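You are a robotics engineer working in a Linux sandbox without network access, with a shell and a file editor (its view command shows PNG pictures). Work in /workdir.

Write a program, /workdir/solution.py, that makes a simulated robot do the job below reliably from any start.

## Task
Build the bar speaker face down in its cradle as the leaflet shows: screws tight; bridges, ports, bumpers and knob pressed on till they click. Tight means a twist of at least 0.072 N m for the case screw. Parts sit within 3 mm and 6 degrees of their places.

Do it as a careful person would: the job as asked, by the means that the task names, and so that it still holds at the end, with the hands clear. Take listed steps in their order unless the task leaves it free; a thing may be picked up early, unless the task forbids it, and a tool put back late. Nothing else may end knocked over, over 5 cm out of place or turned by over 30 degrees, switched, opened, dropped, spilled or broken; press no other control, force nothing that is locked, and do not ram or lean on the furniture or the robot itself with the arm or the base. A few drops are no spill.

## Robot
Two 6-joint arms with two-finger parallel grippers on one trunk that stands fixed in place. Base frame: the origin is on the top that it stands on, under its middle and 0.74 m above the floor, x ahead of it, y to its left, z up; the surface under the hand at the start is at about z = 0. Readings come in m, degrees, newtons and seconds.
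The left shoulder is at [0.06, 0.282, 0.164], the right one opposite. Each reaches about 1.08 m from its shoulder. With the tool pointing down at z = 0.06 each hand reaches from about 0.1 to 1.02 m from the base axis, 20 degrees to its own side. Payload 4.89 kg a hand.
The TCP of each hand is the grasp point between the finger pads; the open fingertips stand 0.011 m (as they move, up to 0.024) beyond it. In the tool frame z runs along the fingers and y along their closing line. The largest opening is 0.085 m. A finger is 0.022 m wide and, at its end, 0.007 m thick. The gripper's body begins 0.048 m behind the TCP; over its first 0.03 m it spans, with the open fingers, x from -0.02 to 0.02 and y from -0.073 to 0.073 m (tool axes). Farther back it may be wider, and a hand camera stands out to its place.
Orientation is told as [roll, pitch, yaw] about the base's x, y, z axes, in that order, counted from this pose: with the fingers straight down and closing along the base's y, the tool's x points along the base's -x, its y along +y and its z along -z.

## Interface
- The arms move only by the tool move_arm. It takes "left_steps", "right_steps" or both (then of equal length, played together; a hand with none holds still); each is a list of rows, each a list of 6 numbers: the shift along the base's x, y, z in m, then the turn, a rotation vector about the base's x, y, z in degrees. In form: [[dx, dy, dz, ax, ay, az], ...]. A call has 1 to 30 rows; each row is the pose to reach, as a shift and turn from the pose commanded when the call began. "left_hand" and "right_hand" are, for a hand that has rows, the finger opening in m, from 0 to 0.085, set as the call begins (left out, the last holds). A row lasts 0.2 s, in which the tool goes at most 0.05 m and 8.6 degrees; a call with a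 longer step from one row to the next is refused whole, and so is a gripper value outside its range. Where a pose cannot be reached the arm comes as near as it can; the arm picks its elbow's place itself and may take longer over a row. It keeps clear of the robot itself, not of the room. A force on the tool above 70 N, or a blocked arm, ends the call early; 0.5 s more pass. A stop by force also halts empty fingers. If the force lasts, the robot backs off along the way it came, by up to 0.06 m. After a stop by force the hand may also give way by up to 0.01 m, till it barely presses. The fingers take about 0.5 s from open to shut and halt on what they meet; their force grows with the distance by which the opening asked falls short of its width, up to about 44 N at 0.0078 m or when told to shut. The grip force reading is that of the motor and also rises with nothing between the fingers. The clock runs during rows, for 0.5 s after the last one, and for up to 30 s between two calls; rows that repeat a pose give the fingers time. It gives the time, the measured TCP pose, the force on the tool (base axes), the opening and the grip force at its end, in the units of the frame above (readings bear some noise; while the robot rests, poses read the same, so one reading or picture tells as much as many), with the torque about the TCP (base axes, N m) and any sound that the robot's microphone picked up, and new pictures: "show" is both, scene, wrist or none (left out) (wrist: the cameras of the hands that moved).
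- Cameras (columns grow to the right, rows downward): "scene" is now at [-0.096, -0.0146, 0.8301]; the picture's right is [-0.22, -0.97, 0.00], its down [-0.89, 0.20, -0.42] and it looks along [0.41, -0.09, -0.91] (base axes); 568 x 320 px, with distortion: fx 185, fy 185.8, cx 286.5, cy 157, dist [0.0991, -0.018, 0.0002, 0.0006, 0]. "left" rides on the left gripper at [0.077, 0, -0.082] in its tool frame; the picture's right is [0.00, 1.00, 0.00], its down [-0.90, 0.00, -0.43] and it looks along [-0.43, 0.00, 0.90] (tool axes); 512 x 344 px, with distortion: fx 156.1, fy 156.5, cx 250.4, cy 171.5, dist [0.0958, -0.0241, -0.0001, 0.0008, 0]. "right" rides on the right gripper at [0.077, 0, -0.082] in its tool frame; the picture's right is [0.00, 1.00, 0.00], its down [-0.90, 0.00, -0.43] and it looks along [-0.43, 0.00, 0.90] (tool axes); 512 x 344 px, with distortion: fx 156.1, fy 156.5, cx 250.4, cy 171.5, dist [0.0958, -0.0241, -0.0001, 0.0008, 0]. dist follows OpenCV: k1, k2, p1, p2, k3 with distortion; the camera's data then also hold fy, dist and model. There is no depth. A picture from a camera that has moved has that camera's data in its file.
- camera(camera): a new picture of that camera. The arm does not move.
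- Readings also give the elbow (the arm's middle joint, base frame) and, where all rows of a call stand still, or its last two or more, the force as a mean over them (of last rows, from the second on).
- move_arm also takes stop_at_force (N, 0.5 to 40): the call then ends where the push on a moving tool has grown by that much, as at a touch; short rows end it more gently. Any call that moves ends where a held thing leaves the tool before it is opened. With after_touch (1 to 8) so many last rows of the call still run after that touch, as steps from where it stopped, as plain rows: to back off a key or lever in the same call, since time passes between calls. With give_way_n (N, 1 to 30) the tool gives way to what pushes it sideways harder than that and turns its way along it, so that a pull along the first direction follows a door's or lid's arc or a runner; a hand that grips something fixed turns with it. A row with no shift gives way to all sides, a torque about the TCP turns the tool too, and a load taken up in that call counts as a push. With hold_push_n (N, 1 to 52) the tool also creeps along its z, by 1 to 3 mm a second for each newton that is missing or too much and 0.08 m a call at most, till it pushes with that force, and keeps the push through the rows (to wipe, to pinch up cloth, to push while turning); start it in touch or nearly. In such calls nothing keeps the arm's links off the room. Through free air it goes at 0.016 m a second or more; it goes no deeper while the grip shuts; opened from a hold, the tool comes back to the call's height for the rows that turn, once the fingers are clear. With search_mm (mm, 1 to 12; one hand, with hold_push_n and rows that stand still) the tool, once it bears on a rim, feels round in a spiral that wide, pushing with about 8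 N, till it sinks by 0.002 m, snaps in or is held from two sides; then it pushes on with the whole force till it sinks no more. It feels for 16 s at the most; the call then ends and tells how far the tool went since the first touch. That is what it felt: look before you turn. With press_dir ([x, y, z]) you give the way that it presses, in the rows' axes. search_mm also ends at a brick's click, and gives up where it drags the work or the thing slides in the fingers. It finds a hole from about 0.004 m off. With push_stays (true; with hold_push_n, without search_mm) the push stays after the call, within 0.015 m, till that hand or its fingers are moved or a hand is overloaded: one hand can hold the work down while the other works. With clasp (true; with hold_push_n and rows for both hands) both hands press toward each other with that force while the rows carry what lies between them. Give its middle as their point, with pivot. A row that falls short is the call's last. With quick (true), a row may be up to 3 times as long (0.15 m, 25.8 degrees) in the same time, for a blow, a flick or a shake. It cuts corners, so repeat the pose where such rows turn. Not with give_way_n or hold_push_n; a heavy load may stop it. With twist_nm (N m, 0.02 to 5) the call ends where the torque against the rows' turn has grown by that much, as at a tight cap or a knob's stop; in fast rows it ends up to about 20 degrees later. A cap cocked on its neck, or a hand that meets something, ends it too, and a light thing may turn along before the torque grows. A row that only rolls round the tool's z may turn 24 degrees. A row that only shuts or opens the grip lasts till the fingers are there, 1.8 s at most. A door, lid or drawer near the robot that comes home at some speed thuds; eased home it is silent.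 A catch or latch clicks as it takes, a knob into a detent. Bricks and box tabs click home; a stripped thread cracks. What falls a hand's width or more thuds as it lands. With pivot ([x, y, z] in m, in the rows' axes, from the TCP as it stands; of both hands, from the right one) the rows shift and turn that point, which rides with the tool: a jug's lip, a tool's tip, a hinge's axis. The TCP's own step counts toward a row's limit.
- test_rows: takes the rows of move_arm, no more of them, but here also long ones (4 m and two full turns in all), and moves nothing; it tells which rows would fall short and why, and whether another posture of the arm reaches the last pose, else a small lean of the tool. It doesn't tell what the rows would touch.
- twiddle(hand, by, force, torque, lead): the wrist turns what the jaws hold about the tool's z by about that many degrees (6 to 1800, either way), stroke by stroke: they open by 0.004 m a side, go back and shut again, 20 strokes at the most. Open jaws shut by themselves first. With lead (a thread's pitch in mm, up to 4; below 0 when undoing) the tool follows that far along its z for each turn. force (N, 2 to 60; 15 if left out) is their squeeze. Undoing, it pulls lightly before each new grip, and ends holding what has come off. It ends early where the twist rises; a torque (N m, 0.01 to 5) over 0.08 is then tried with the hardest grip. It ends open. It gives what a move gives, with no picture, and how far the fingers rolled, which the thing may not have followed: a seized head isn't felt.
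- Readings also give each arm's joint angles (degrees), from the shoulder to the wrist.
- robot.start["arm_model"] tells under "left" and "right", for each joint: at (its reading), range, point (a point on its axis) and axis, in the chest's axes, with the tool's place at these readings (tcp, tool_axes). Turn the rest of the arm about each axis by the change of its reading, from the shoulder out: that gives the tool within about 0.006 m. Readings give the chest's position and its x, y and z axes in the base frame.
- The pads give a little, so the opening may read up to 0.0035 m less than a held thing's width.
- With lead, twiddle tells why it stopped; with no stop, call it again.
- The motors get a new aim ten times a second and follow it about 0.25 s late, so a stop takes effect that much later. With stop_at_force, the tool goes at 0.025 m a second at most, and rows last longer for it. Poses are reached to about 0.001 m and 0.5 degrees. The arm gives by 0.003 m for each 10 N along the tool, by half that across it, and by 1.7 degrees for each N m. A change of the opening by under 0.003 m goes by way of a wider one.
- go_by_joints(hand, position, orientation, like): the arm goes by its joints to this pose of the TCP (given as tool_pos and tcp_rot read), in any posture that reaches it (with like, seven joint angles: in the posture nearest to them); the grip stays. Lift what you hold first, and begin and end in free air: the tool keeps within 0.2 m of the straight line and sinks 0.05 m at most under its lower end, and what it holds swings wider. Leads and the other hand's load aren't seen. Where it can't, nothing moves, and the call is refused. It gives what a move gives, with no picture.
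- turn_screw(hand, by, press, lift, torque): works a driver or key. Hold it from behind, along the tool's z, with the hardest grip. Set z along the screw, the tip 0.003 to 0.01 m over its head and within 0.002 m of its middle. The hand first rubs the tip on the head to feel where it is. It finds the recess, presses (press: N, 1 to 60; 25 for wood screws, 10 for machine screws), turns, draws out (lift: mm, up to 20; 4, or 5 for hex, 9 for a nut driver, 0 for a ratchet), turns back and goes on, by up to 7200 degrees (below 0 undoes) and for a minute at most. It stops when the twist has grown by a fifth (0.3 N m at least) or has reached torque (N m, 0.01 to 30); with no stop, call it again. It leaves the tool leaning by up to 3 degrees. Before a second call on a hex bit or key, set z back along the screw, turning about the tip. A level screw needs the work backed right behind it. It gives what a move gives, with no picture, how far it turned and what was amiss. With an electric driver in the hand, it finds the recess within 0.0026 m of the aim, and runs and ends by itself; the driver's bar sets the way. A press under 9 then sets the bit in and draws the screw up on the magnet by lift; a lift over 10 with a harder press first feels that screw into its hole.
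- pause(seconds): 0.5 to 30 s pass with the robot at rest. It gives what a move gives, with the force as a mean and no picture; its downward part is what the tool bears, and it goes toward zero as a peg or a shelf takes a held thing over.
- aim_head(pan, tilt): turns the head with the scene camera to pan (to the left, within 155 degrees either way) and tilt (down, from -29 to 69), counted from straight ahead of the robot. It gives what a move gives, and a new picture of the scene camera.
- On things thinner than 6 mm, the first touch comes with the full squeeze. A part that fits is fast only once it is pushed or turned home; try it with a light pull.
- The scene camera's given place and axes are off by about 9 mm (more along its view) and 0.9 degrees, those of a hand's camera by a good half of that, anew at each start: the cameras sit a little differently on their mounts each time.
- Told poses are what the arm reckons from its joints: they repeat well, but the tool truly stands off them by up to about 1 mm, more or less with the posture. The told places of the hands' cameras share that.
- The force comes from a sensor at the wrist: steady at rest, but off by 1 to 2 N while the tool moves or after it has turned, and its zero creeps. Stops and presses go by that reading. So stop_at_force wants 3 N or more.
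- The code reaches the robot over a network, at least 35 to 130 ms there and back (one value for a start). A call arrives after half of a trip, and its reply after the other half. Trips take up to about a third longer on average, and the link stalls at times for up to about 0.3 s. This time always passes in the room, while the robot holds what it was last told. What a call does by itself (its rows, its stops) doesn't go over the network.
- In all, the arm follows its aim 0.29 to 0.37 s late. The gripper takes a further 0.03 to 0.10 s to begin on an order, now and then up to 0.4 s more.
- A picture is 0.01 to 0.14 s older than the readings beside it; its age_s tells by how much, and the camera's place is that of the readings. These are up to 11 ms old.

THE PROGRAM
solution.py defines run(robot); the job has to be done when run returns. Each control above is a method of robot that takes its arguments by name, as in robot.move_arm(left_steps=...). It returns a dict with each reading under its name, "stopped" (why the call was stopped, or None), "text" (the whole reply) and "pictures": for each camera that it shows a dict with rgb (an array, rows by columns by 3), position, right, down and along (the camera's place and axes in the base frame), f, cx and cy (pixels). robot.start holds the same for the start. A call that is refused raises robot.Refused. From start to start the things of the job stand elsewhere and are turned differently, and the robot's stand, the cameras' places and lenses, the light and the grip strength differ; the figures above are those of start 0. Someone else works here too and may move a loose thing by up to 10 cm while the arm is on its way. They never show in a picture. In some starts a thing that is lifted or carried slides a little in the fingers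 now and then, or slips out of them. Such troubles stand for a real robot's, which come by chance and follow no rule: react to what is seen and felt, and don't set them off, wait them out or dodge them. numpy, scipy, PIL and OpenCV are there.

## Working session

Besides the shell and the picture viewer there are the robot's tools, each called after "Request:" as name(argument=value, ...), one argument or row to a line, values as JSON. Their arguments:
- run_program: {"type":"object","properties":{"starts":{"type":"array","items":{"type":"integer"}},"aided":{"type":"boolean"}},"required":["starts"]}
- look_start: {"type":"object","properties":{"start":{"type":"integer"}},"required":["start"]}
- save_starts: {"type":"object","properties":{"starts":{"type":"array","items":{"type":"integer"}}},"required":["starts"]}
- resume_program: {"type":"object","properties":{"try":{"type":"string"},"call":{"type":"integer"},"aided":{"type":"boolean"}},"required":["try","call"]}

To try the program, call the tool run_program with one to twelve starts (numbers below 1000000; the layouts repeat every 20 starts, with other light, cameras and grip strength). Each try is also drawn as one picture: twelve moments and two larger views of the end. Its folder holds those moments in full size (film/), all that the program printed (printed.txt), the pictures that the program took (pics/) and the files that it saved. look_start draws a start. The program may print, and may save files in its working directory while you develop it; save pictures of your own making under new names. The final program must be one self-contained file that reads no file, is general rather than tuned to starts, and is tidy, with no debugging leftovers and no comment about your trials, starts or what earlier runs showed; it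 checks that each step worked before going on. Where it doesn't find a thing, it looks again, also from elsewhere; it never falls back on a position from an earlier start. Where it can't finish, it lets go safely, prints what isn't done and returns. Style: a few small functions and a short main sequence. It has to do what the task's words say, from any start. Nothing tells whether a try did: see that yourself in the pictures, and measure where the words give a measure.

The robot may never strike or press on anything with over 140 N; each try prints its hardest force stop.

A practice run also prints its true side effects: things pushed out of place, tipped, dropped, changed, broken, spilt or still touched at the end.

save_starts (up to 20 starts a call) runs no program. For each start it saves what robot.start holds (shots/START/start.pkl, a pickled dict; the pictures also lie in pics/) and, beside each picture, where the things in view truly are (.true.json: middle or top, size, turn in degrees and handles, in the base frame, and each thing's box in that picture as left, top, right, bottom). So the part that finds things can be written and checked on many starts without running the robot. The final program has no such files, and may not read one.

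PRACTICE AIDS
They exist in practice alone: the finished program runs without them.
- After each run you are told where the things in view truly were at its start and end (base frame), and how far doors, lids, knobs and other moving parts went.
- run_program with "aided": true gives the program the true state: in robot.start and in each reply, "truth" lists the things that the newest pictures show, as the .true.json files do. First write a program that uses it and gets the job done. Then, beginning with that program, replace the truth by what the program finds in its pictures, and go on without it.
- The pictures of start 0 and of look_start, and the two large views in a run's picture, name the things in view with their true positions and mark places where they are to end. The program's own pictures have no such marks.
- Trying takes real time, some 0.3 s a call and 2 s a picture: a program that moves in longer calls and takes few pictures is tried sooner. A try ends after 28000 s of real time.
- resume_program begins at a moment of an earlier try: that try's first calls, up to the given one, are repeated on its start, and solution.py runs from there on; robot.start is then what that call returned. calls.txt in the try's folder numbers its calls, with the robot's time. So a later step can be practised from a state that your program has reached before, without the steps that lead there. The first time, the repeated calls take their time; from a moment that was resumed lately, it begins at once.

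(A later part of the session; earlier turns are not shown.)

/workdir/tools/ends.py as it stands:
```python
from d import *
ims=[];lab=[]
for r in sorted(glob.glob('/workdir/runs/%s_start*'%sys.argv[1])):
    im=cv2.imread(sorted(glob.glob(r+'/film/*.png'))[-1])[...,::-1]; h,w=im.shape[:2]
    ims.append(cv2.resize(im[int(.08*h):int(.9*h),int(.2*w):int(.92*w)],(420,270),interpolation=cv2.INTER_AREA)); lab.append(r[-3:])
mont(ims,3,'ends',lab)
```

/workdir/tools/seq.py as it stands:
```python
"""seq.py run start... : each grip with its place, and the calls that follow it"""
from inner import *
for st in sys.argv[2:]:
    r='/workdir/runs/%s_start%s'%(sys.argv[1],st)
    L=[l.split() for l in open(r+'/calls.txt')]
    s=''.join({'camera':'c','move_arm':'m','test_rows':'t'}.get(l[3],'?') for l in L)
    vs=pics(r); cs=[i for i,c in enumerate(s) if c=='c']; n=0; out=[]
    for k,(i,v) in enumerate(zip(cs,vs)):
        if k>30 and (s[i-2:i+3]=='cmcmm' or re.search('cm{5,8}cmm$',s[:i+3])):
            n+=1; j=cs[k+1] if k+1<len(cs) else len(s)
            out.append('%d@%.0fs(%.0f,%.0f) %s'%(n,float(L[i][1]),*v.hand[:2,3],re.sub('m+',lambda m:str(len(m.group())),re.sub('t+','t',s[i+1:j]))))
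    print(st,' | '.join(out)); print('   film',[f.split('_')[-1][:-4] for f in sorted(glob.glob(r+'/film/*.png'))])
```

Request:
run_program(
  starts=[280,281,282,283,284,285,286,287,288,289],
)

```text
start 280: the program ran to its end; ended at 1441 s after 835 calls; force stops 0; side effects: none; picture: runs/057_start280/film.png
truly, at the start (base frame, m): front housing middle [0.426, -0.1, 0.022], turned -91.0 degrees; steel mesh disc middle [0.181, -0.08, 0.003], turned -77.0 degrees; bar driver middle [0.211, 0.206, 0.012], turned 142.0 degrees; steel mesh disc middle [0.036, 0.235, 0.003], turned 91.0 degrees; bar driver middle [0.12, 0.016, 0.012], turned 86.0 degrees; blue cell pack middle [0.461, 0.122, 0.01], turned -80.0 degrees; sound board middle [0.351, 0.448, 0.024], turned -8.0 degrees; rear shell middle [0.424, -0.383, 0.019], turned 0.0 degrees; driver bridge middle [0.288, 0.344, 0.004], turned 59.0 degrees; driver bridge middle [0.584, 0.211, 0.004], turned -16.0 degrees; bass port middle [0.161, 0.093, 0.011], turned 3.0 degrees; rubber bumper middle [0.505, 0.244, 0.006], turned 114.0 degrees; bass port middle [0.31, 0.165, 0.011], turned 58.0 degrees; rubber bumper middle [0.381, 0.138, 0.006], turned 153.0 degrees; ribbed knob middle [0.404, 0.338, 0.008], turned 106.0 degrees; leaflet middle [0.623, -0.089, 0.133], turned -88.0 degrees
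truly, at the end (base frame, m): front housing middle [0.291, -0.08, 0.034], turned -90.0 degrees; sound board middle [0.291, -0.118, 0.045], turned -90.0 degrees; rear shell middle [0.291, -0.08, 0.055], turned -90.0 degrees; case screw middle [0.255, -0.24, 0.052], turned 8.0 degrees; case screw middle [0.326, 0.08, 0.052], turned -148.0 degrees; bass port middle [0.316, -0.002, 0.055], turned 50.0 degrees; rubber bumper middle [0.292, 0.042, 0.064], turned 74.0 degrees; bass port middle [0.316, -0.158, 0.055], turned 88.0 degrees; rubber bumper middle [0.29, -0.202, 0.064], turned 113.0 degrees; ribbed knob middle [0.279, -0.128, 0.067], turned 51.0 degrees; medium coil middle [0.28, -0.975, 0.011], turned -90.0 degrees
A screw is down and withstands 0.13 N m.
A screw is down and withstands 0.10 N m.
A screw is down and withstands 0.13 N m.
A screw is down and withstands 0.18 N m.
The speaker is built.

start 281: the program ran to its end; ended at 423 s after 280 calls; force stops 0; side effects: none; picture: runs/057_start281/film.png
truly, at the start (base frame, m): front housing middle [0.447, -0.067, 0.022], turned -90.0 degrees; steel mesh disc middle [0.148, 0.169, 0.003], turned 139.0 degrees; bar driver middle [0.346, 0.443, 0.012], turned -96.0 degrees; steel mesh disc middle [0.132, 0.285, 0.003], turned -19.0 degrees; bar driver middle [0.657, 0.248, 0.012], turned 95.0 degrees; blue cell pack middle [0.298, 0.197, 0.01], turned 84.0 degrees; sound board middle [0.368, 0.212, 0.024], turned -11.0 degrees; rear shell middle [0.37, -0.37, 0.019], turned 0.0 degrees; driver bridge middle [0.473, 0.177, 0.004], turned 129.0 degrees; driver bridge middle [0.217, 0.196, 0.004], turned -85.0 degrees; case screw middle [0.318, -0.483, 0.01], turned -7.0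 degrees; bass port middle [0.232, 0.324, 0.011], turned 102.0 degrees; rubber bumper middle [0.384, 0.311, 0.006], turned 11.0 degrees; bass port middle [0.136, 0.031, 0.011], turned -107.0 degrees; rubber bumper middle [0.334, 0.338, 0.006], turned 109.0 degrees; ribbed knob middle [0.536, 0.263, 0.008], turned -14.0 degrees
truly, at the end (base frame, m): front housing middle [0.29, -0.08, 0.034], turned -90.0 degrees; steel mesh disc middle [0.29, 0.032, 0.018], turned 82.0 degrees; bar driver middle [0.346, 0.443, 0.012], turned -96.0 degrees; steel mesh disc middle [0.156, 0.38, 0.003], turned -15.0 degrees; bar driver middle [0.657, 0.248, 0.012], turned 95.0 degrees; blue cell pack middle [0.298, 0.197, 0.01], turned 84.0 degrees; sound board middle [0.368, 0.212, 0.024], turned -11.0 degrees; rear shell middle [0.37, -0.37, 0.019], turned 0.0 degrees; driver bridge middle [0.473, 0.177, 0.004], turned 129.0 degrees; driver bridge middle [0.217, 0.196, 0.004], turned -85.0 degrees; case screw middle [0.189, -0.124, 0.01], turned -13.0 degrees; bass port middle [0.232, 0.324, 0.011], turned 102.0 degrees; rubber bumper middle [0.384, 0.311, 0.006], turned 11.0 degrees; bass port middle [0.136, 0.031, 0.011], turned -107.0 degrees; rubber bumper middle [0.334, 0.338, 0.006], turned 109.0 degrees; ribbed knob middle [0.536, 0.263, 0.008], turned -14.0 degrees
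Stopped because the mesh disc is out of reach. Not done: mesh disc, driver, driver, bridge, bridge, sound board, cell pack, rear shell, screw, screw, screw, screw, bumper, bumper, port, port, knob.

start 282: the program ran to its end; ended at 1833 s after 1041 calls; force stops 0; side effects: none; picture: runs/057_start282/film.png
truly, at the start (base frame, m): front housing middle [0.383, -0.15, 0.022], turned -97.0 degrees; steel mesh disc middle [0.106, 0.064, 0.003], turned -83.0 degrees; bar driver middle [0.086, -0.122, 0.012], turned 67.0 degrees; steel mesh disc middle [0.091, 0.297, 0.003], turned -134.0 degrees; bar driver middle [0.239, 0.211, 0.012], turned -90.0 degrees; blue cell pack middle [0.342, 0.149, 0.01], turned -95.0 degrees; sound board middle [0.34, 0.259, 0.024], turned 174.0 degrees; rear shell middle [0.382, -0.446, 0.019], turned 180.0 degrees; driver bridge middle [0.629, 0.149, 0.004], turned -132.0 degrees; driver bridge middle [0.477, 0.161, 0.004], turned 110.0 degrees; bass port middle [0.183, 0.392, 0.011], turned -98.0 degrees; rubber bumper middle [0.255, 0.307, 0.006], turned 166.0 degrees; bass port middle [0.07, 0.2, 0.011], turned 37.0 degrees; rubber bumper middle [0.28, 0.118, 0.006], turned -142.0 degrees; ribbed knob middle [0.245, 0.38, 0.008], turned 32.0 degrees; leaflet middle [0.57, -0.141, 0.133], turned -93.0 degrees
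truly, at the end (base frame, m): front housing middle [0.24, -0.131, 0.034], turned -90.0 degrees; sound board middle [0.24, -0.169, 0.045], turned -90.0 degrees; rear shell middle [0.24, -0.131, 0.055], turned -91.0 degrees; case screw middle [0.204, -0.29, 0.052], turned 52.0 degrees; bass port middle [0.264, -0.209, 0.055], turned 28.0 degrees; rubber bumper middle [0.241, -0.009, 0.064], turned 151.0 degrees; bass port middle [0.266, -0.053, 0.055], turned 103.0 degrees; rubber bumper middle [0.239, -0.253, 0.064], turned -160.0 degrees; ribbed knob middle [0.228, -0.179, 0.067], turned -12.0 degrees; medium coil middle [0.23, -1.025, 0.011], turned -90.0 degrees; large coil middle [0.23, -1.1, 0.014], turned -90.0 degrees
A screw is down and withstands 0.18 N m.
A screw is down and withstands 0.18 N m.
A screw is down and withstands 0.10 N m.
A screw is down and withstands 0.18 N m.
The speaker is built.

start 283: the program ran to its end; ended at 1697 s after 941 calls; force stops 0; side effects: none; picture: runs/057_start283/film.png
truly, at the start (base frame, m): front housing middle [0.434, -0.021, 0.022], turned 94.0 degrees; steel mesh disc middle [0.214, 0.387, 0.003], turned 63.0 degrees; bar driver middle [0.379, 0.346, 0.012], turned -157.0 degrees; steel mesh disc middle [0.02, 0.19, 0.003], turned -81.0 degrees; bar driver middle [0.158, 0.125, 0.012], turned 143.0 degrees; blue cell pack middle [0.584, 0.315, 0.01], turned 87.0 degrees; sound board middle [0.411, 0.229, 0.024], turned -152.0 degrees; rear shell middle [0.403, -0.258, 0.019], turned 0.0 degrees; driver bridge middle [0.454, 0.458, 0.004], turned 46.0 degrees; driver bridge middle [0.56, 0.435, 0.004], turned 89.0 degrees; rubber bumper middle [0.318, 0.57, 0.006], turned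 -71.0 degrees; bass port middle [0.273, 0.261, 0.011], turned -180.0 degrees; ribbed knob middle [0.195, 0.204, 0.008], turned 77.0 degrees; leaflet middle [0.629, 0.02, 0.133], turned -90.0 degrees; cross screwdriver middle [0.461, -0.379, 0.015], turned -25.0 degrees
truly, at the end (base frame, m): front housing middle [0.291, 0.021, 0.034], turned -90.0 degrees; sound board middle [0.291, -0.017, 0.045], turned -90.0 degrees; rear shell middle [0.292, 0.021, 0.055], turned -90.0 degrees; case screw middle [0.326, -0.139, 0.052], turned 32.0 degrees; case screw middle [0.326, 0.181, 0.052], turned 56.0 degrees; case screw middle [0.256, -0.139, 0.052], turned -4.0 degrees; case screw middle [0.255, 0.181, 0.052], turned 136.0 degrees; bass port middle [0.317, -0.057, 0.055], turned 154.0 degrees; rubber bumper middle [0.292, -0.101, 0.064], turned -173.0 degrees; bass port middle [0.316, 0.099, 0.055], turned -173.0 degrees; rubber bumper middle [0.291, 0.143, 0.064], turned -139.0 degrees; ribbed knob middle [0.28, -0.027, 0.067], turned 121.0 degrees; medium coil middle [0.28, -0.875, 0.011], turned -90.0 degrees; large coil middle [0.28, -0.95, 0.014], turned -90.0 degrees
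A screw is down and withstands 0.12 N m.
A screw is down and withstands 0.18 N m.
A screw is down and withstands 0.18 N m.
A screw is down and withstands 0.18 N m.
The speaker is built.

start 284: the program ran to its end; ended at 1472 s after 843 calls; force stops 0; side effects: none; picture: runs/057_start284/film.png
truly, at the start (base frame, m): front housing middle [0.422, 0.013, 0.022], turned -90.0 degrees; steel mesh disc middle [0.157, 0.232, 0.003], turned 58.0 degrees; bar driver middle [0.15, 0.062, 0.012], turned -22.0 degrees; steel mesh disc middle [0.223, 0.581, 0.003], turned 87.0 degrees; bar driver middle [0.553, 0.564, 0.012], turned 63.0 degrees; blue cell pack middle [0.468, 0.424, 0.01], turned -81.0 degrees; sound board middle [0.282, 0.316, 0.024], turned -114.0 degrees; rear shell middle [0.46, -0.244, 0.019], turned -177.0 degrees; driver bridge middle [0.497, 0.321, 0.004], turned 19.0 degrees; driver bridge middle [0.38, 0.513, 0.004], turned 129.0 degrees; case screw middle [0.231, -0.151, 0.01], turned -74.0 degrees; case screw middle [0.226, -0.406, 0.01], turned 21.0 degrees; case screw middle [0.252, -0.235, 0.01], turned -77.0 degrees; bass port middle [0.13, 0.305, 0.011], turned 48.0 degrees; rubber bumper middle [0.378, 0.289, 0.006], turned 64.0 degrees; bass port middle [0.291, 0.531, 0.011], turned -99.0 degrees
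truly, at the end (base frame, m): front housing middle [0.29, 0.07, 0.034], turned -90.0 degrees; sound board middle [0.291, 0.032, 0.045], turned -90.0 degrees; rear shell middle [0.291, 0.07, 0.055], turned -90.0 degrees; case screw middle [0.255, -0.09, 0.052], turned -104.0 degrees; case screw middle [0.326, 0.23, 0.052], turned 73.0 degrees; bass port middle [0.316, 0.148, 0.055], turned -114.0 degrees; rubber bumper middle [0.291, -0.052, 0.064], turned 25.0 degrees; bass port middle [0.316, -0.008, 0.055], turned -143.0 degrees; rubber bumper middle [0.291, 0.192, 0.064], turned -172.0 degrees; ribbed knob middle [0.279, 0.022, 0.067], turned -91.0 degrees; large coil middle [0.28, -0.9, 0.014], turned -90.0 degrees; medium coil middle [0.28, -0.825, 0.011], turned -90.0 degrees
A screw is down and withstands 0.18 N m.
A screw is down and withstands 0.18 N m.
A screw is down and withstands 0.12 N m.
A screw is down and withstands 0.18 N m.
The speaker is built.

start 285: the program ran to its end; ended at 1588 s after 903 calls; force stops 0; side effects: none; picture: runs/057_start285/film.png
truly, at the start (base frame, m): front housing middle [0.439, -0.038, 0.022], turned -90.0 degrees; steel mesh disc middle [0.132, 0.24, 0.003], turned -69.0 degrees; bar driver middle [0.575, 0.345, 0.012], turned 106.0 degrees; steel mesh disc middle [0.235, 0.242, 0.003], turned 115.0 degrees; bar driver middle [0.386, 0.339, 0.012], turned -46.0 degrees; blue cell pack middle [0.096, 0.044, 0.01], turned 1.0 degrees; sound board middle [0.556, 0.481, 0.024], turned 80.0 degrees; rear shell middle [0.472, -0.305, 0.019], turned 0.0 degrees; driver bridge middle [0.393, 0.228, 0.004], turned 156.0 degrees; driver bridge middle [0.515, 0.263, 0.004], turned -90.0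 degrees; case screw middle [0.508, -0.237, 0.01], turned -115.0 degrees; bass port middle [0.31, 0.428, 0.011], turned -130.0 degrees; rubber bumper middle [0.22, 0.359, 0.006], turned -104.0 degrees; bass port middle [0.235, 0.415, 0.011], turned 45.0 degrees; rubber bumper middle [0.485, 0.412, 0.006], turned 154.0 degrees; ribbed knob middle [0.468, 0.333, 0.008], turned 39.0 degrees
truly, at the end (base frame, m): front housing middle [0.289, -0.031, 0.034], turned -90.0 degrees; sound board middle [0.29, -0.069, 0.045], turned -90.0 degrees; rear shell middle [0.29, -0.03, 0.055], turned -90.0 degrees; case screw middle [0.254, -0.191, 0.052], turned -86.0 degrees; case screw middle [0.324, 0.13, 0.052], turned -171.0 degrees; bass port middle [0.314, -0.108, 0.055], turned -157.0 degrees; rubber bumper middle [0.289, -0.152, 0.064], turned 8.0 degrees; bass port middle [0.315, 0.048, 0.055], turned 168.0 degrees; rubber bumper middle [0.29, 0.092, 0.064], turned 100.0 degrees; ribbed knob middle [0.278, -0.079, 0.067], turned -17.0 degrees; medium coil middle [0.28, -0.925, 0.011], turned -90.0 degrees; large coil middle [0.28, -1.0, 0.014], turned -90.0 degrees
A screw is down and withstands 0.18 N m.
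A screw is down and withstands 0.18 N m.
A screw is down and withstands 0.18 N m.
A screw is down and withstands 0.14 N m.
The speaker is built.

start 286: the program ran to its end; ended at 1606 s after 912 calls; force stops 0; side effects: none; picture: runs/057_start286/film.png
truly, at the start (base frame, m): front housing middle [0.416, -0.144, 0.022], turned -89.0 degrees; steel mesh disc middle [0.072, -0.101, 0.003], turned 101.0 degrees; bar driver middle [0.415, 0.197, 0.012], turned -11.0 degrees; steel mesh disc middle [0.544, 0.13, 0.003], turned -77.0 degrees; bar driver middle [0.211, 0.128, 0.012], turned -8.0 degrees; blue cell pack middle [0.518, 0.334, 0.01], turned 103.0 degrees; sound board middle [0.416, 0.377, 0.024], turned -28.0 degrees; rear shell middle [0.343, -0.433, 0.019], turned -5.0 degrees; driver bridge middle [0.111, 0.032, 0.004], turned 55.0 degrees; driver bridge middle [0.585, 0.213, 0.004], turned -162.0 degrees; case screw middle [0.274, -0.574, 0.01], turned -21.0 degrees; case screw middle [0.294, -0.351, 0.01], turned -43.0 degrees; bass port middle [0.297, 0.148, 0.011], turned 127.0 degrees; rubber bumper middle [0.331, 0.07, 0.006], turned 90.0 degrees; bass port middle [0.102, 0.243, 0.011], turned -86.0 degrees; rubber bumper middle [0.379, 0.299, 0.006], turned -77.0 degrees
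truly, at the end (base frame, m): front housing middle [0.241, -0.131, 0.034], turned -90.0 degrees; sound board middle [0.241, -0.169, 0.045], turned -90.0 degrees; rear shell middle [0.24, -0.131, 0.055], turned -90.0 degrees; case screw middle [0.276, 0.03, 0.052], turned 5.0 degrees; case screw middle [0.206, -0.291, 0.052], turned -60.0 degrees; case screw middle [0.206, 0.03, 0.052], turned 107.0 degrees; case screw middle [0.276, -0.291, 0.052], turned 87.0 degrees; bass port middle [0.266, -0.053, 0.055], turned 152.0 degrees; rubber bumper middle [0.24, -0.253, 0.064], turned 60.0 degrees; bass port middle [0.265, -0.209, 0.055], turned -156.0 degrees; rubber bumper middle [0.241, -0.009, 0.064], turned -117.0 degrees; ribbed knob middle [0.23, -0.179, 0.067], turned -1.0 degrees; medium coil middle [0.23, -1.025, 0.011], turned -90.0 degrees; large coil middle [0.23, -1.1, 0.014], turned -90.0 degrees
A screw is down and withstands 0.18 N m.
A screw is down and withstands 0.17 N m.
A screw is down and withstands 0.12 N m.
A screw is down and withstands 0.18 N m.
The speaker is built.

start 287: the program ran to its end; ended at 1386 s after 782 calls; force stops 0; side effects: none; picture: runs/057_start287/film.png
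truly, at the start (base frame, m): front housing middle [0.45, 0.078, 0.022], turned -84.0 degrees; steel mesh disc middle [0.317, 0.401, 0.003], turned 162.0 degrees; bar driver middle [0.097, 0.162, 0.012], turned 17.0 degrees; steel mesh disc middle [0.295, 0.505, 0.003], turned -60.0 degrees; bar driver middle [0.219, 0.399, 0.012], turned -35.0 degrees; blue cell pack middle [0.459, 0.618, 0.01], turned 33.0 degrees; sound board middle [0.506, 0.528, 0.024], turned -113.0 degrees; rear shell middle [0.37, -0.17, 0.019], turned 0.0 degrees; driver bridge middle [0.455, 0.323, 0.004], turned -160.0 degrees; driver bridge middle [0.208, 0.654, 0.004], turned 139.0 degrees; case screw middle [0.342, -0.4, 0.01], turned 168.0 degrees; bass port middle [0.556, 0.387, 0.011], turned 27.0 degrees; rubber bumper middle [0.413, 0.396, 0.006], turned 42.0 degrees; bass port middle [0.372, 0.325, 0.011], turned 174.0 degrees; rubber bumper middle [0.209, 0.51, 0.006], turned -147.0 degrees; ribbed knob middle [0.558, 0.456, 0.008], turned -138.0 degrees
truly, at the end (base frame, m): front housing middle [0.289, 0.121, 0.034], turned -90.0 degrees; sound board middle [0.289, 0.083, 0.045], turned -90.0 degrees; rear shell middle [0.29, 0.122, 0.055], turned -90.0 degrees; case screw middle [0.325, 0.281, 0.052], turned 146.0 degrees; case screw middle [0.254, -0.039, 0.052], turned -148.0 degrees; bass port middle [0.315, 0.2, 0.055], turned 58.0 degrees; rubber bumper middle [0.29, 0.244, 0.064], turned 24.0 degrees; bass port middle [0.315, 0.044, 0.055], turned 162.0 degrees; rubber bumper middle [0.29, 0.0, 0.064], turned -84.0 degrees; ribbed knob middle [0.277, 0.073, 0.067], turned 151.0 degrees; large coil middle [0.28, -0.85, 0.014], turned -90.0 degrees; medium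 coil middle [0.28, -0.775, 0.011], turned -90.0 degrees
A screw is down and withstands 0.18 N m.
A screw is down and withstands 0.13 N m.
A screw is down and withstands 0.13 N m.
A screw is down and withstands 0.10 N m.
The speaker is built.

start 288: the program ran to its end; ended at 1625 s after 948 calls; force stops 0; side effects: none; picture: runs/057_start288/film.png
truly, at the start (base frame, m): front housing middle [0.44, 0.126, 0.022], turned -90.0 degrees; steel mesh disc middle [0.173, 0.335, 0.003], turned 92.0 degrees; bar driver middle [0.173, 0.495, 0.012], turned 45.0 degrees; steel mesh disc middle [0.175, 0.073, 0.003], turned -64.0 degrees; bar driver middle [0.276, 0.407, 0.012], turned -89.0 degrees; blue cell pack middle [0.191, 0.616, 0.01], turned 19.0 degrees; sound board middle [0.441, 0.531, 0.024], turned 0.0 degrees; rear shell middle [0.37, -0.192, 0.019], turned 1.0 degrees; driver bridge middle [0.517, 0.384, 0.004], turned 20.0 degrees; driver bridge middle [0.535, 0.586, 0.004], turned 141.0 degrees; case screw middle [0.391, -0.105, 0.01], turned -97.0 degrees; case screw middle [0.329, -0.369, 0.01], turned -86.0 degrees; case screw middle [0.361, -0.093, 0.01], turned 114.0 degrees; bass port middle [0.252, 0.521, 0.011], turned 119.0 degrees; rubber bumper middle [0.288, 0.584, 0.006], turned 166.0 degrees; bass port middle [0.507, 0.478, 0.011], turned -160.0 degrees
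truly, at the end (base frame, m): front housing middle [0.29, 0.12, 0.034], turned -90.0 degrees; sound board middle [0.29, 0.082, 0.045], turned -90.0 degrees; rear shell middle [0.29, 0.12, 0.055], turned -90.0 degrees; case screw middle [0.254, -0.04, 0.052], turned -108.0 degrees; case screw middle [0.325, 0.28, 0.052], turned -129.0 degrees; bass port middle [0.315, 0.042, 0.055], turned 82.0 degrees; rubber bumper middle [0.29, -0.002, 0.064], turned 62.0 degrees; bass port middle [0.316, 0.198, 0.055], turned 174.0 degrees; rubber bumper middle [0.291, 0.242, 0.064], turned -156.0 degrees; ribbed knob middle [0.278, 0.072, 0.067], turned 6.0 degrees; large coil middle [0.28, -0.85, 0.014], turned -90.0 degrees; medium coil middle [0.28, -0.775, 0.011], turned -90.0 degrees
A screw is down and withstands 0.18 N m.
A screw is down and withstands 0.18 N m.
A screw is down and withstands 0.08 N m.
A screw is down and withstands 0.10 N m.
The speaker is built.

start 289: the program ran to its end; ended at 1579 s after 911 calls; force stops 0; side effects: none; picture: runs/057_start289/film.png
truly, at the start (base frame, m): front housing middle [0.435, 0.107, 0.022], turned -101.0 degrees; steel mesh disc middle [0.146, 0.057, 0.003], turned 0.0 degrees; bar driver middle [0.195, 0.535, 0.012], turned 110.0 degrees; steel mesh disc middle [0.349, 0.328, 0.003], turned 10.0 degrees; bar driver middle [0.381, 0.609, 0.012], turned 59.0 degrees; blue cell pack middle [0.1, 0.144, 0.01], turned 31.0 degrees; sound board middle [0.2, 0.45, 0.024], turned -87.0 degrees; rear shell middle [0.364, -0.23, 0.019], turned 1.0 degrees; driver bridge middle [0.325, 0.399, 0.004], turned 171.0 degrees; driver bridge middle [0.587, 0.352, 0.004], turned 44.0 degrees; case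 screw middle [0.466, -0.15, 0.01], turned -22.0 degrees; case screw middle [0.37, -0.129, 0.01], turned -31.0 degrees; case screw middle [0.399, -0.098, 0.01], turned -176.0 degrees; bass port middle [0.177, 0.359, 0.011], turned -12.0 degrees; rubber bumper middle [0.445, 0.371, 0.006], turned 143.0 degrees; bass port middle [0.116, 0.256, 0.011], turned -122.0 degrees
truly, at the end (base frame, m): front housing middle [0.291, 0.071, 0.034], turned -90.0 degrees; sound board middle [0.291, 0.033, 0.045], turned -89.0 degrees; rear shell middle [0.292, 0.07, 0.055], turned -90.0 degrees; case screw middle [0.326, 0.231, 0.052], turned 31.0 degrees; case screw middle [0.256, -0.09, 0.052], turned 171.0 degrees; bass port middle [0.316, -0.008, 0.055], turned 121.0 degrees; rubber bumper middle [0.292, 0.192, 0.064], turned 129.0 degrees; bass port middle [0.317, 0.148, 0.055], turned 161.0 degrees; rubber bumper middle [0.291, -0.052, 0.064], turned -124.0 degrees; ribbed knob middle [0.28, 0.022, 0.067], turned 141.0 degrees; large coil middle [0.28, -0.9, 0.014], turned -90.0 degrees; medium coil middle [0.28, -0.825, 0.011], turned -90.0 degrees
A screw is down and withstands 0.11 N m.
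A screw is down and withstands 0.18 N m.
A screw is down and withstands 0.11 N m.
A screw is down and withstands 0.08 N m.
The speaker is built.
```

```bash
cd /workdir/tools; python seq.py 057 280 281 282 283 284 285 286 287 288 289 2>&1 | grep -v film | cut -c1-1000; python picks.py 057; python ends.py 057
```

```text
280 1@158s(424,-96) 4t10t2 | 2@213s(180,-81) 4t10t2 | 3@347s(36,236) 4t10t2 | 4@379s(120,15) 4t10t3t1 | 5@419s(209,205) 4t10t2 | 6@450s(581,211) 4t10t3t1 | 7@496s(289,345) 4t10t3t1 | 8@538s(337,454) 4t10t2 | 9@569s(459,121) 4t10t3t1 | 10@609s(420,-384) 4t10t1 | 11@642s(132,-193) 4t1 | 12@806s(155,-583) 4t1 | 13@964s(232,-309) 4t1 | 14@1137s(191,-300) 4t1 | 15@1292s(503,243) 4t1 | 16@1321s(379,138) 4t1 | 17@1351s(159,93) 4t1 | 18@1379s(308,165) 4t1 | 19@1409s(402,338) 4t1
281 1@205s(447,-60) 4t10t2 | 2@286s(148,171) 4t10t2
282 1@170s(383,-145) 4t10t2 | 2@221s(104,61) 4t5t2 | 3@256s(375,347) 4t10t2 | 4@374s(88,240) 4t6t2 | 5@413s(375,347) 4t10t3t1 | 6@460s(85,-122) 4t10t3t1 | 7@503s(238,210) 4t10t2 | 8@536s(476,160) 4t10t1 | 9@570s(655,177) 4t5t2 | 10@592s(371,346) 4t10t1 | 11@624s(351,251) 4t10t2 | 12@660s(341,148) 4t10t3t1 | 13@701s(388,-445) 4t10t1 | 14@736s(239,-391) 4t1 | 15@903s(221,-368) 4t1 | 16@1090s(67,-242) 4t1 | 17@1384s(40,-245) 4t2 | 18@1538s(254,307) 4t1 | 19@1581s(279,117) 4t1 | 20@1663s(69,199) 4t5t2 | 21@1685s(375,228) 4t1 | 22@1717s(237,370) 4t5t2 | 23@1744s(375,226) 4t1 | 24@1776s(244,380) 4t5t2 | 25@1799s(375,227) 4t1
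283 1@165s(437,-25) 4t12t3 | 2@234s(217,385) 4t2t2 | 3@327s(434,131) 4t10t2 | 4@426s(21,192) 4t5t2 | 5@460s(426,133) 4t10t2 | 6@494s(380,346) 4t2t1 | 7@546s(379,343) 4t10t2 | 8@577s(160,126) 4t5t5t2 | 9@616s(426,131) 4t10t2 | 10@651s(562,437) 4t10t1 | 11@687s(455,459) 4t10t1 | 12@721s(426,231) 4t10t2 | 13@756s(585,316) 4t5t5t2 | 14@806s(426,228) 4t12t3t1 | 15@852s(398,-258) 4t10t2 | 16@890s(101,-54) 4t1 | 17@1039s(217,-438) 4t1 | 18@1196s(184,-103) 4t1 | 19@1343s(54,-120) 4t1 | 20@1489s(113,285) 4t1 | 21@1533s(320,572) 4t1 | 22@1565s(275,262) 4t1 | 23@1596s(260,506) 4t5t2 | 24@1620s(425,227) 4t1 | 25@1664s(194,205) 4t1
284 1@157s(420,15) 4t10t2 | 2@190s(221,578) 4t5t2 | 3@222s(422,227) 4t10t3t1 | 4@274s(157,232) 4t10t3t1 | 5@315s(552,562) 4t10t2 | 6@346s(148,61) 4t10t2 | 7@376s(495,319) 4t10t2 | 8@411s(378,511) 4t11t3t1 | 9@459s(292,325) 4t10t3t1 | 10@503s(467,423) 4t10t3t1 | 11@546s(465,-243) 4t10t1 | 12@578s(253,-235) 4t1 | 13@739s(232,-405) 4t1 | 14@879s(231,-151) 4t1 | 15@1070s(27,-116) 4t1 | 16@1221s(409,332) 4t1 | 17@1250s(377,287) 4t1 | 18@1281s(160,256) 5t2 | 19@1332s(177,324) 4t5t2 | 20@1360s(420,227) 4t1 | 21@1388s(289,529) 4t5t2 | 22@1409s(421,225) 4t1 | 23@1439s(577,429) 4t1
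285 1@164s(438,-35) 4t10t2 | 2@235s(236,242) 4t10t2 | 3@319s(133,240) 4t10t3t1 | 4@360s(575,344) 4t10t2 | 5@394s(385,338) 4t10t2 | 6@426s(514,261) 4t10t1 | 7@455s(392,226) 4t10t1 | 8@487s(548,468) 4t10t2 | 9@563s(152,44) 4t5t2 | 10@592s(400,226) 4t10t3t1 | 11@633s(467,-306) 4t10t1 | 12@666s(507,-237) 4t1 | 13@847s(129,-203) 4t1 | 14@1036s(160,-224) 4t1 | 15@1191s(113,-246) 4t1 | 16@1356s(484,410) 4t1 | 17@1387s(226,356) 4t5t2 | 18@1414s(400,226) 4t1 | 19@1448s(240,415) 4t5t2 | 20@1474s(399,227) 4t1 | 21@1504s(310,427) 4t5t2 | 22@1525s(399,226) 4t1 | 23@1555s(467,331) 4t1
286 1@153s(418,-139) 4t10t2 | 2@186s(546,128) 5t2 | 3@247s(602,161) 4t10t3t1 | 4@291s(72,-99) 4t5t3t1 | 5@336s(376,-227) 4t2t2 | 6@396s(244,-240) 4t5t2 | 7@430s(330,228) 4t10t2 | 8@462s(417,197) 4t10t2 | 9@493s(213,129) 4t10t2 | 10@528s(586,214) 4t2t1 | 11@591s(459,129) 4t10t1 | 12@620s(113,31) 4t5t2 | 13@643s(378,205) 4t10t1 | 14@675s(408,388) 4t10t2 | 15@708s(520,333) 4t10t3t1 | 16@750s(339,-433) 4t10t1 | 17@781s(295,-352) 4t1 | 18@934s(274,-576) 4t1 | 19@1149s(106,-230) 4t1 | 20@1297s(149,-302) 4t1 | 21@1437s(379,300) 4t1 | 22@1468s(332,70) 4t1 | 23@1500s(299,149) 4t1 | 24@1543s(101,244) 4t1 | 25@1574s(382,83) 4t1
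287 1@163s(448,81) 4t10t3t1 | 2@218s(318,400) 4t10t3t1 | 3@262s(293,503) 4t5t2 | 4@295s(422,227) 4t10t2 | 5@325s(95,162) 4t10t2 | 6@355s(220,395) 4t5t2 | 7@382s(423,227) 4t10t3 | 8@419s(207,654) 4t11t1 | 9@455s(454,322) 4t10t1 | 10@488s(515,537) 4t10t2 | 11@520s(458,617) 4t10t3t1 | 12@564s(364,-170) 4t10t1 | 13@595s(307,-264) 4t1 | 14@743s(342,-401) 4t1 | 15@885s(174,-112) 4t1 | 16@1034s(220,-318) 4t1 | 17@1200s(411,395) 4t1 | 18@1229s(212,512) 4t5t2 | 19@1256s(422,227) 4t1 | 20@1286s(554,386) 4t1 | 21@1315s(370,324) 4t1 | 22@1346s(557,455) 4t1
288 1@161s(440,130) 4t10t2 | 2@221s(174,73) 4t10t2 | 3@298s(171,336) 4t5t2 | 4@334s(400,-397) 4t10t3t1 | 5@376s(229,508) 4t5t2 | 6@402s(424,228) 4t10t2 | 7@434s(275,407) 4t5t2 | 8@456s(423,229) 4t10t2 | 9@488s(534,587) 4t10t1 | 10@519s(516,384) 4t5t2 | 11@539s(424,229) 4t10t1 | 12@570s(428,538) 4t10t2 | 13@603s(189,617) 5t2 | 14@652s(240,637) 4t10t3t1 | 15@696s(364,-192) 4t10t1 | 16@729s(361,-94) 4t1 | 17@873s(391,-105) 4t1 | 18@1016s(328,-370) 4t1 | 19@1170s(158,-251) 4t1 | 20@1344s(321,663) 4t1 | 21@1374s(287,586) 4t1 | 22@1408s(507,479) 4t1 | 23@1438s(251,522) 4t5t2 | 24@1459s(425,229) 4t1 | 25@1489s(620,410) 4t2t1 | 26@1566s(619,411) 4t5t2 | 27@1593s(425,229) 4t1
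289 1@161s(434,112) 4t10t2 | 2@203s(349,328) 4t10t2 | 3@245s(146,57) 4t10t2 | 4@278s(198,539) 4t5t2 | 5@303s(422,229) 4t10t2 | 6@335s(380,610) 4t10t2 | 7@371s(586,352) 4t6t2 | 8@398s(423,227) 4t10t1 | 9@428s(324,399) 4t10t1 | 10@570s(246,453) 4t5t2 | 11@595s(410,234) 4t10t2 | 12@628s(99,144) 4t12t3t1 | 13@674s(360,-229) 4t10t1 | 14@706s(370,-129) 4t1 | 15@851s(400,-98) 4t1 | 16@1019s(464,-152) 4t1 | 17@1161s(86,-191) 4t1 | 18@1323s(444,371) 4t1 | 19@1352s(275,530) 4t5t2 | 20@1375s(423,228) 4t1 | 21@1420s(116,255) 4t1 | 22@1464s(229,333) 4t5t2 | 23@1491s(423,227) 4t1 | 24@1545s(412,439) 4t1
280 P1[4L] 2[20L] 3 4 5 6 7 8 9 10 11h 12h 13h 14h 15h 16h 17h 18h 19h
281 P1[8L] 2[7L]h[10L]
282 P1[4L] 2 3[22L] 4 5 6 7 8 9 10 11 12 13 14h 15h 16h[30L] 17h 18h 19h 20 21h 22 23h 24 25h
283 P1[4L] 2[12L] 3[7L] 4 5 6[8L] 7 8 9 10 11 12 13 14 15 16h 17h 18h 19h 20h 21h 22h 23 24h 25h
284 P1 2 3 4 5 6 7 8 9 10 11 12h 13h 14h 15h 16h 17h 18[8L] 19 20h 21 22h 23h
285 P1[4L] 2[8L] 3 4 5 6 7 8[13L] 9 10 11 12h 13h 14h 15h 16h 17 18h 19 20h 21 22h 23h
286 P1 2[8L] 3 4 5[8L] 6 7 8 9 10[8L] 11 12 13 14 15 16 17h 18h 19h 20h 21h 22h 23h 24h 25h
287 P1 2 3 4 5 6 7 8 9 10 11 12 13h 14h 15h 16h 17h 18 19h 20h 21h 22h
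288 P1[4L] 2[9L] 3 4 5 6 7 8 9 10 11 12 13[8L] 14 15 16h 17h 18h 19h 20h 21h 22h 23 24h 25[9L] 26 27h
289 P1 2 3 4 5 6 7 8 9[24L] 10 11 12 13 14h 15h 16h 17h 18h 19 20h 21h 22 23h[4L] 24h
```

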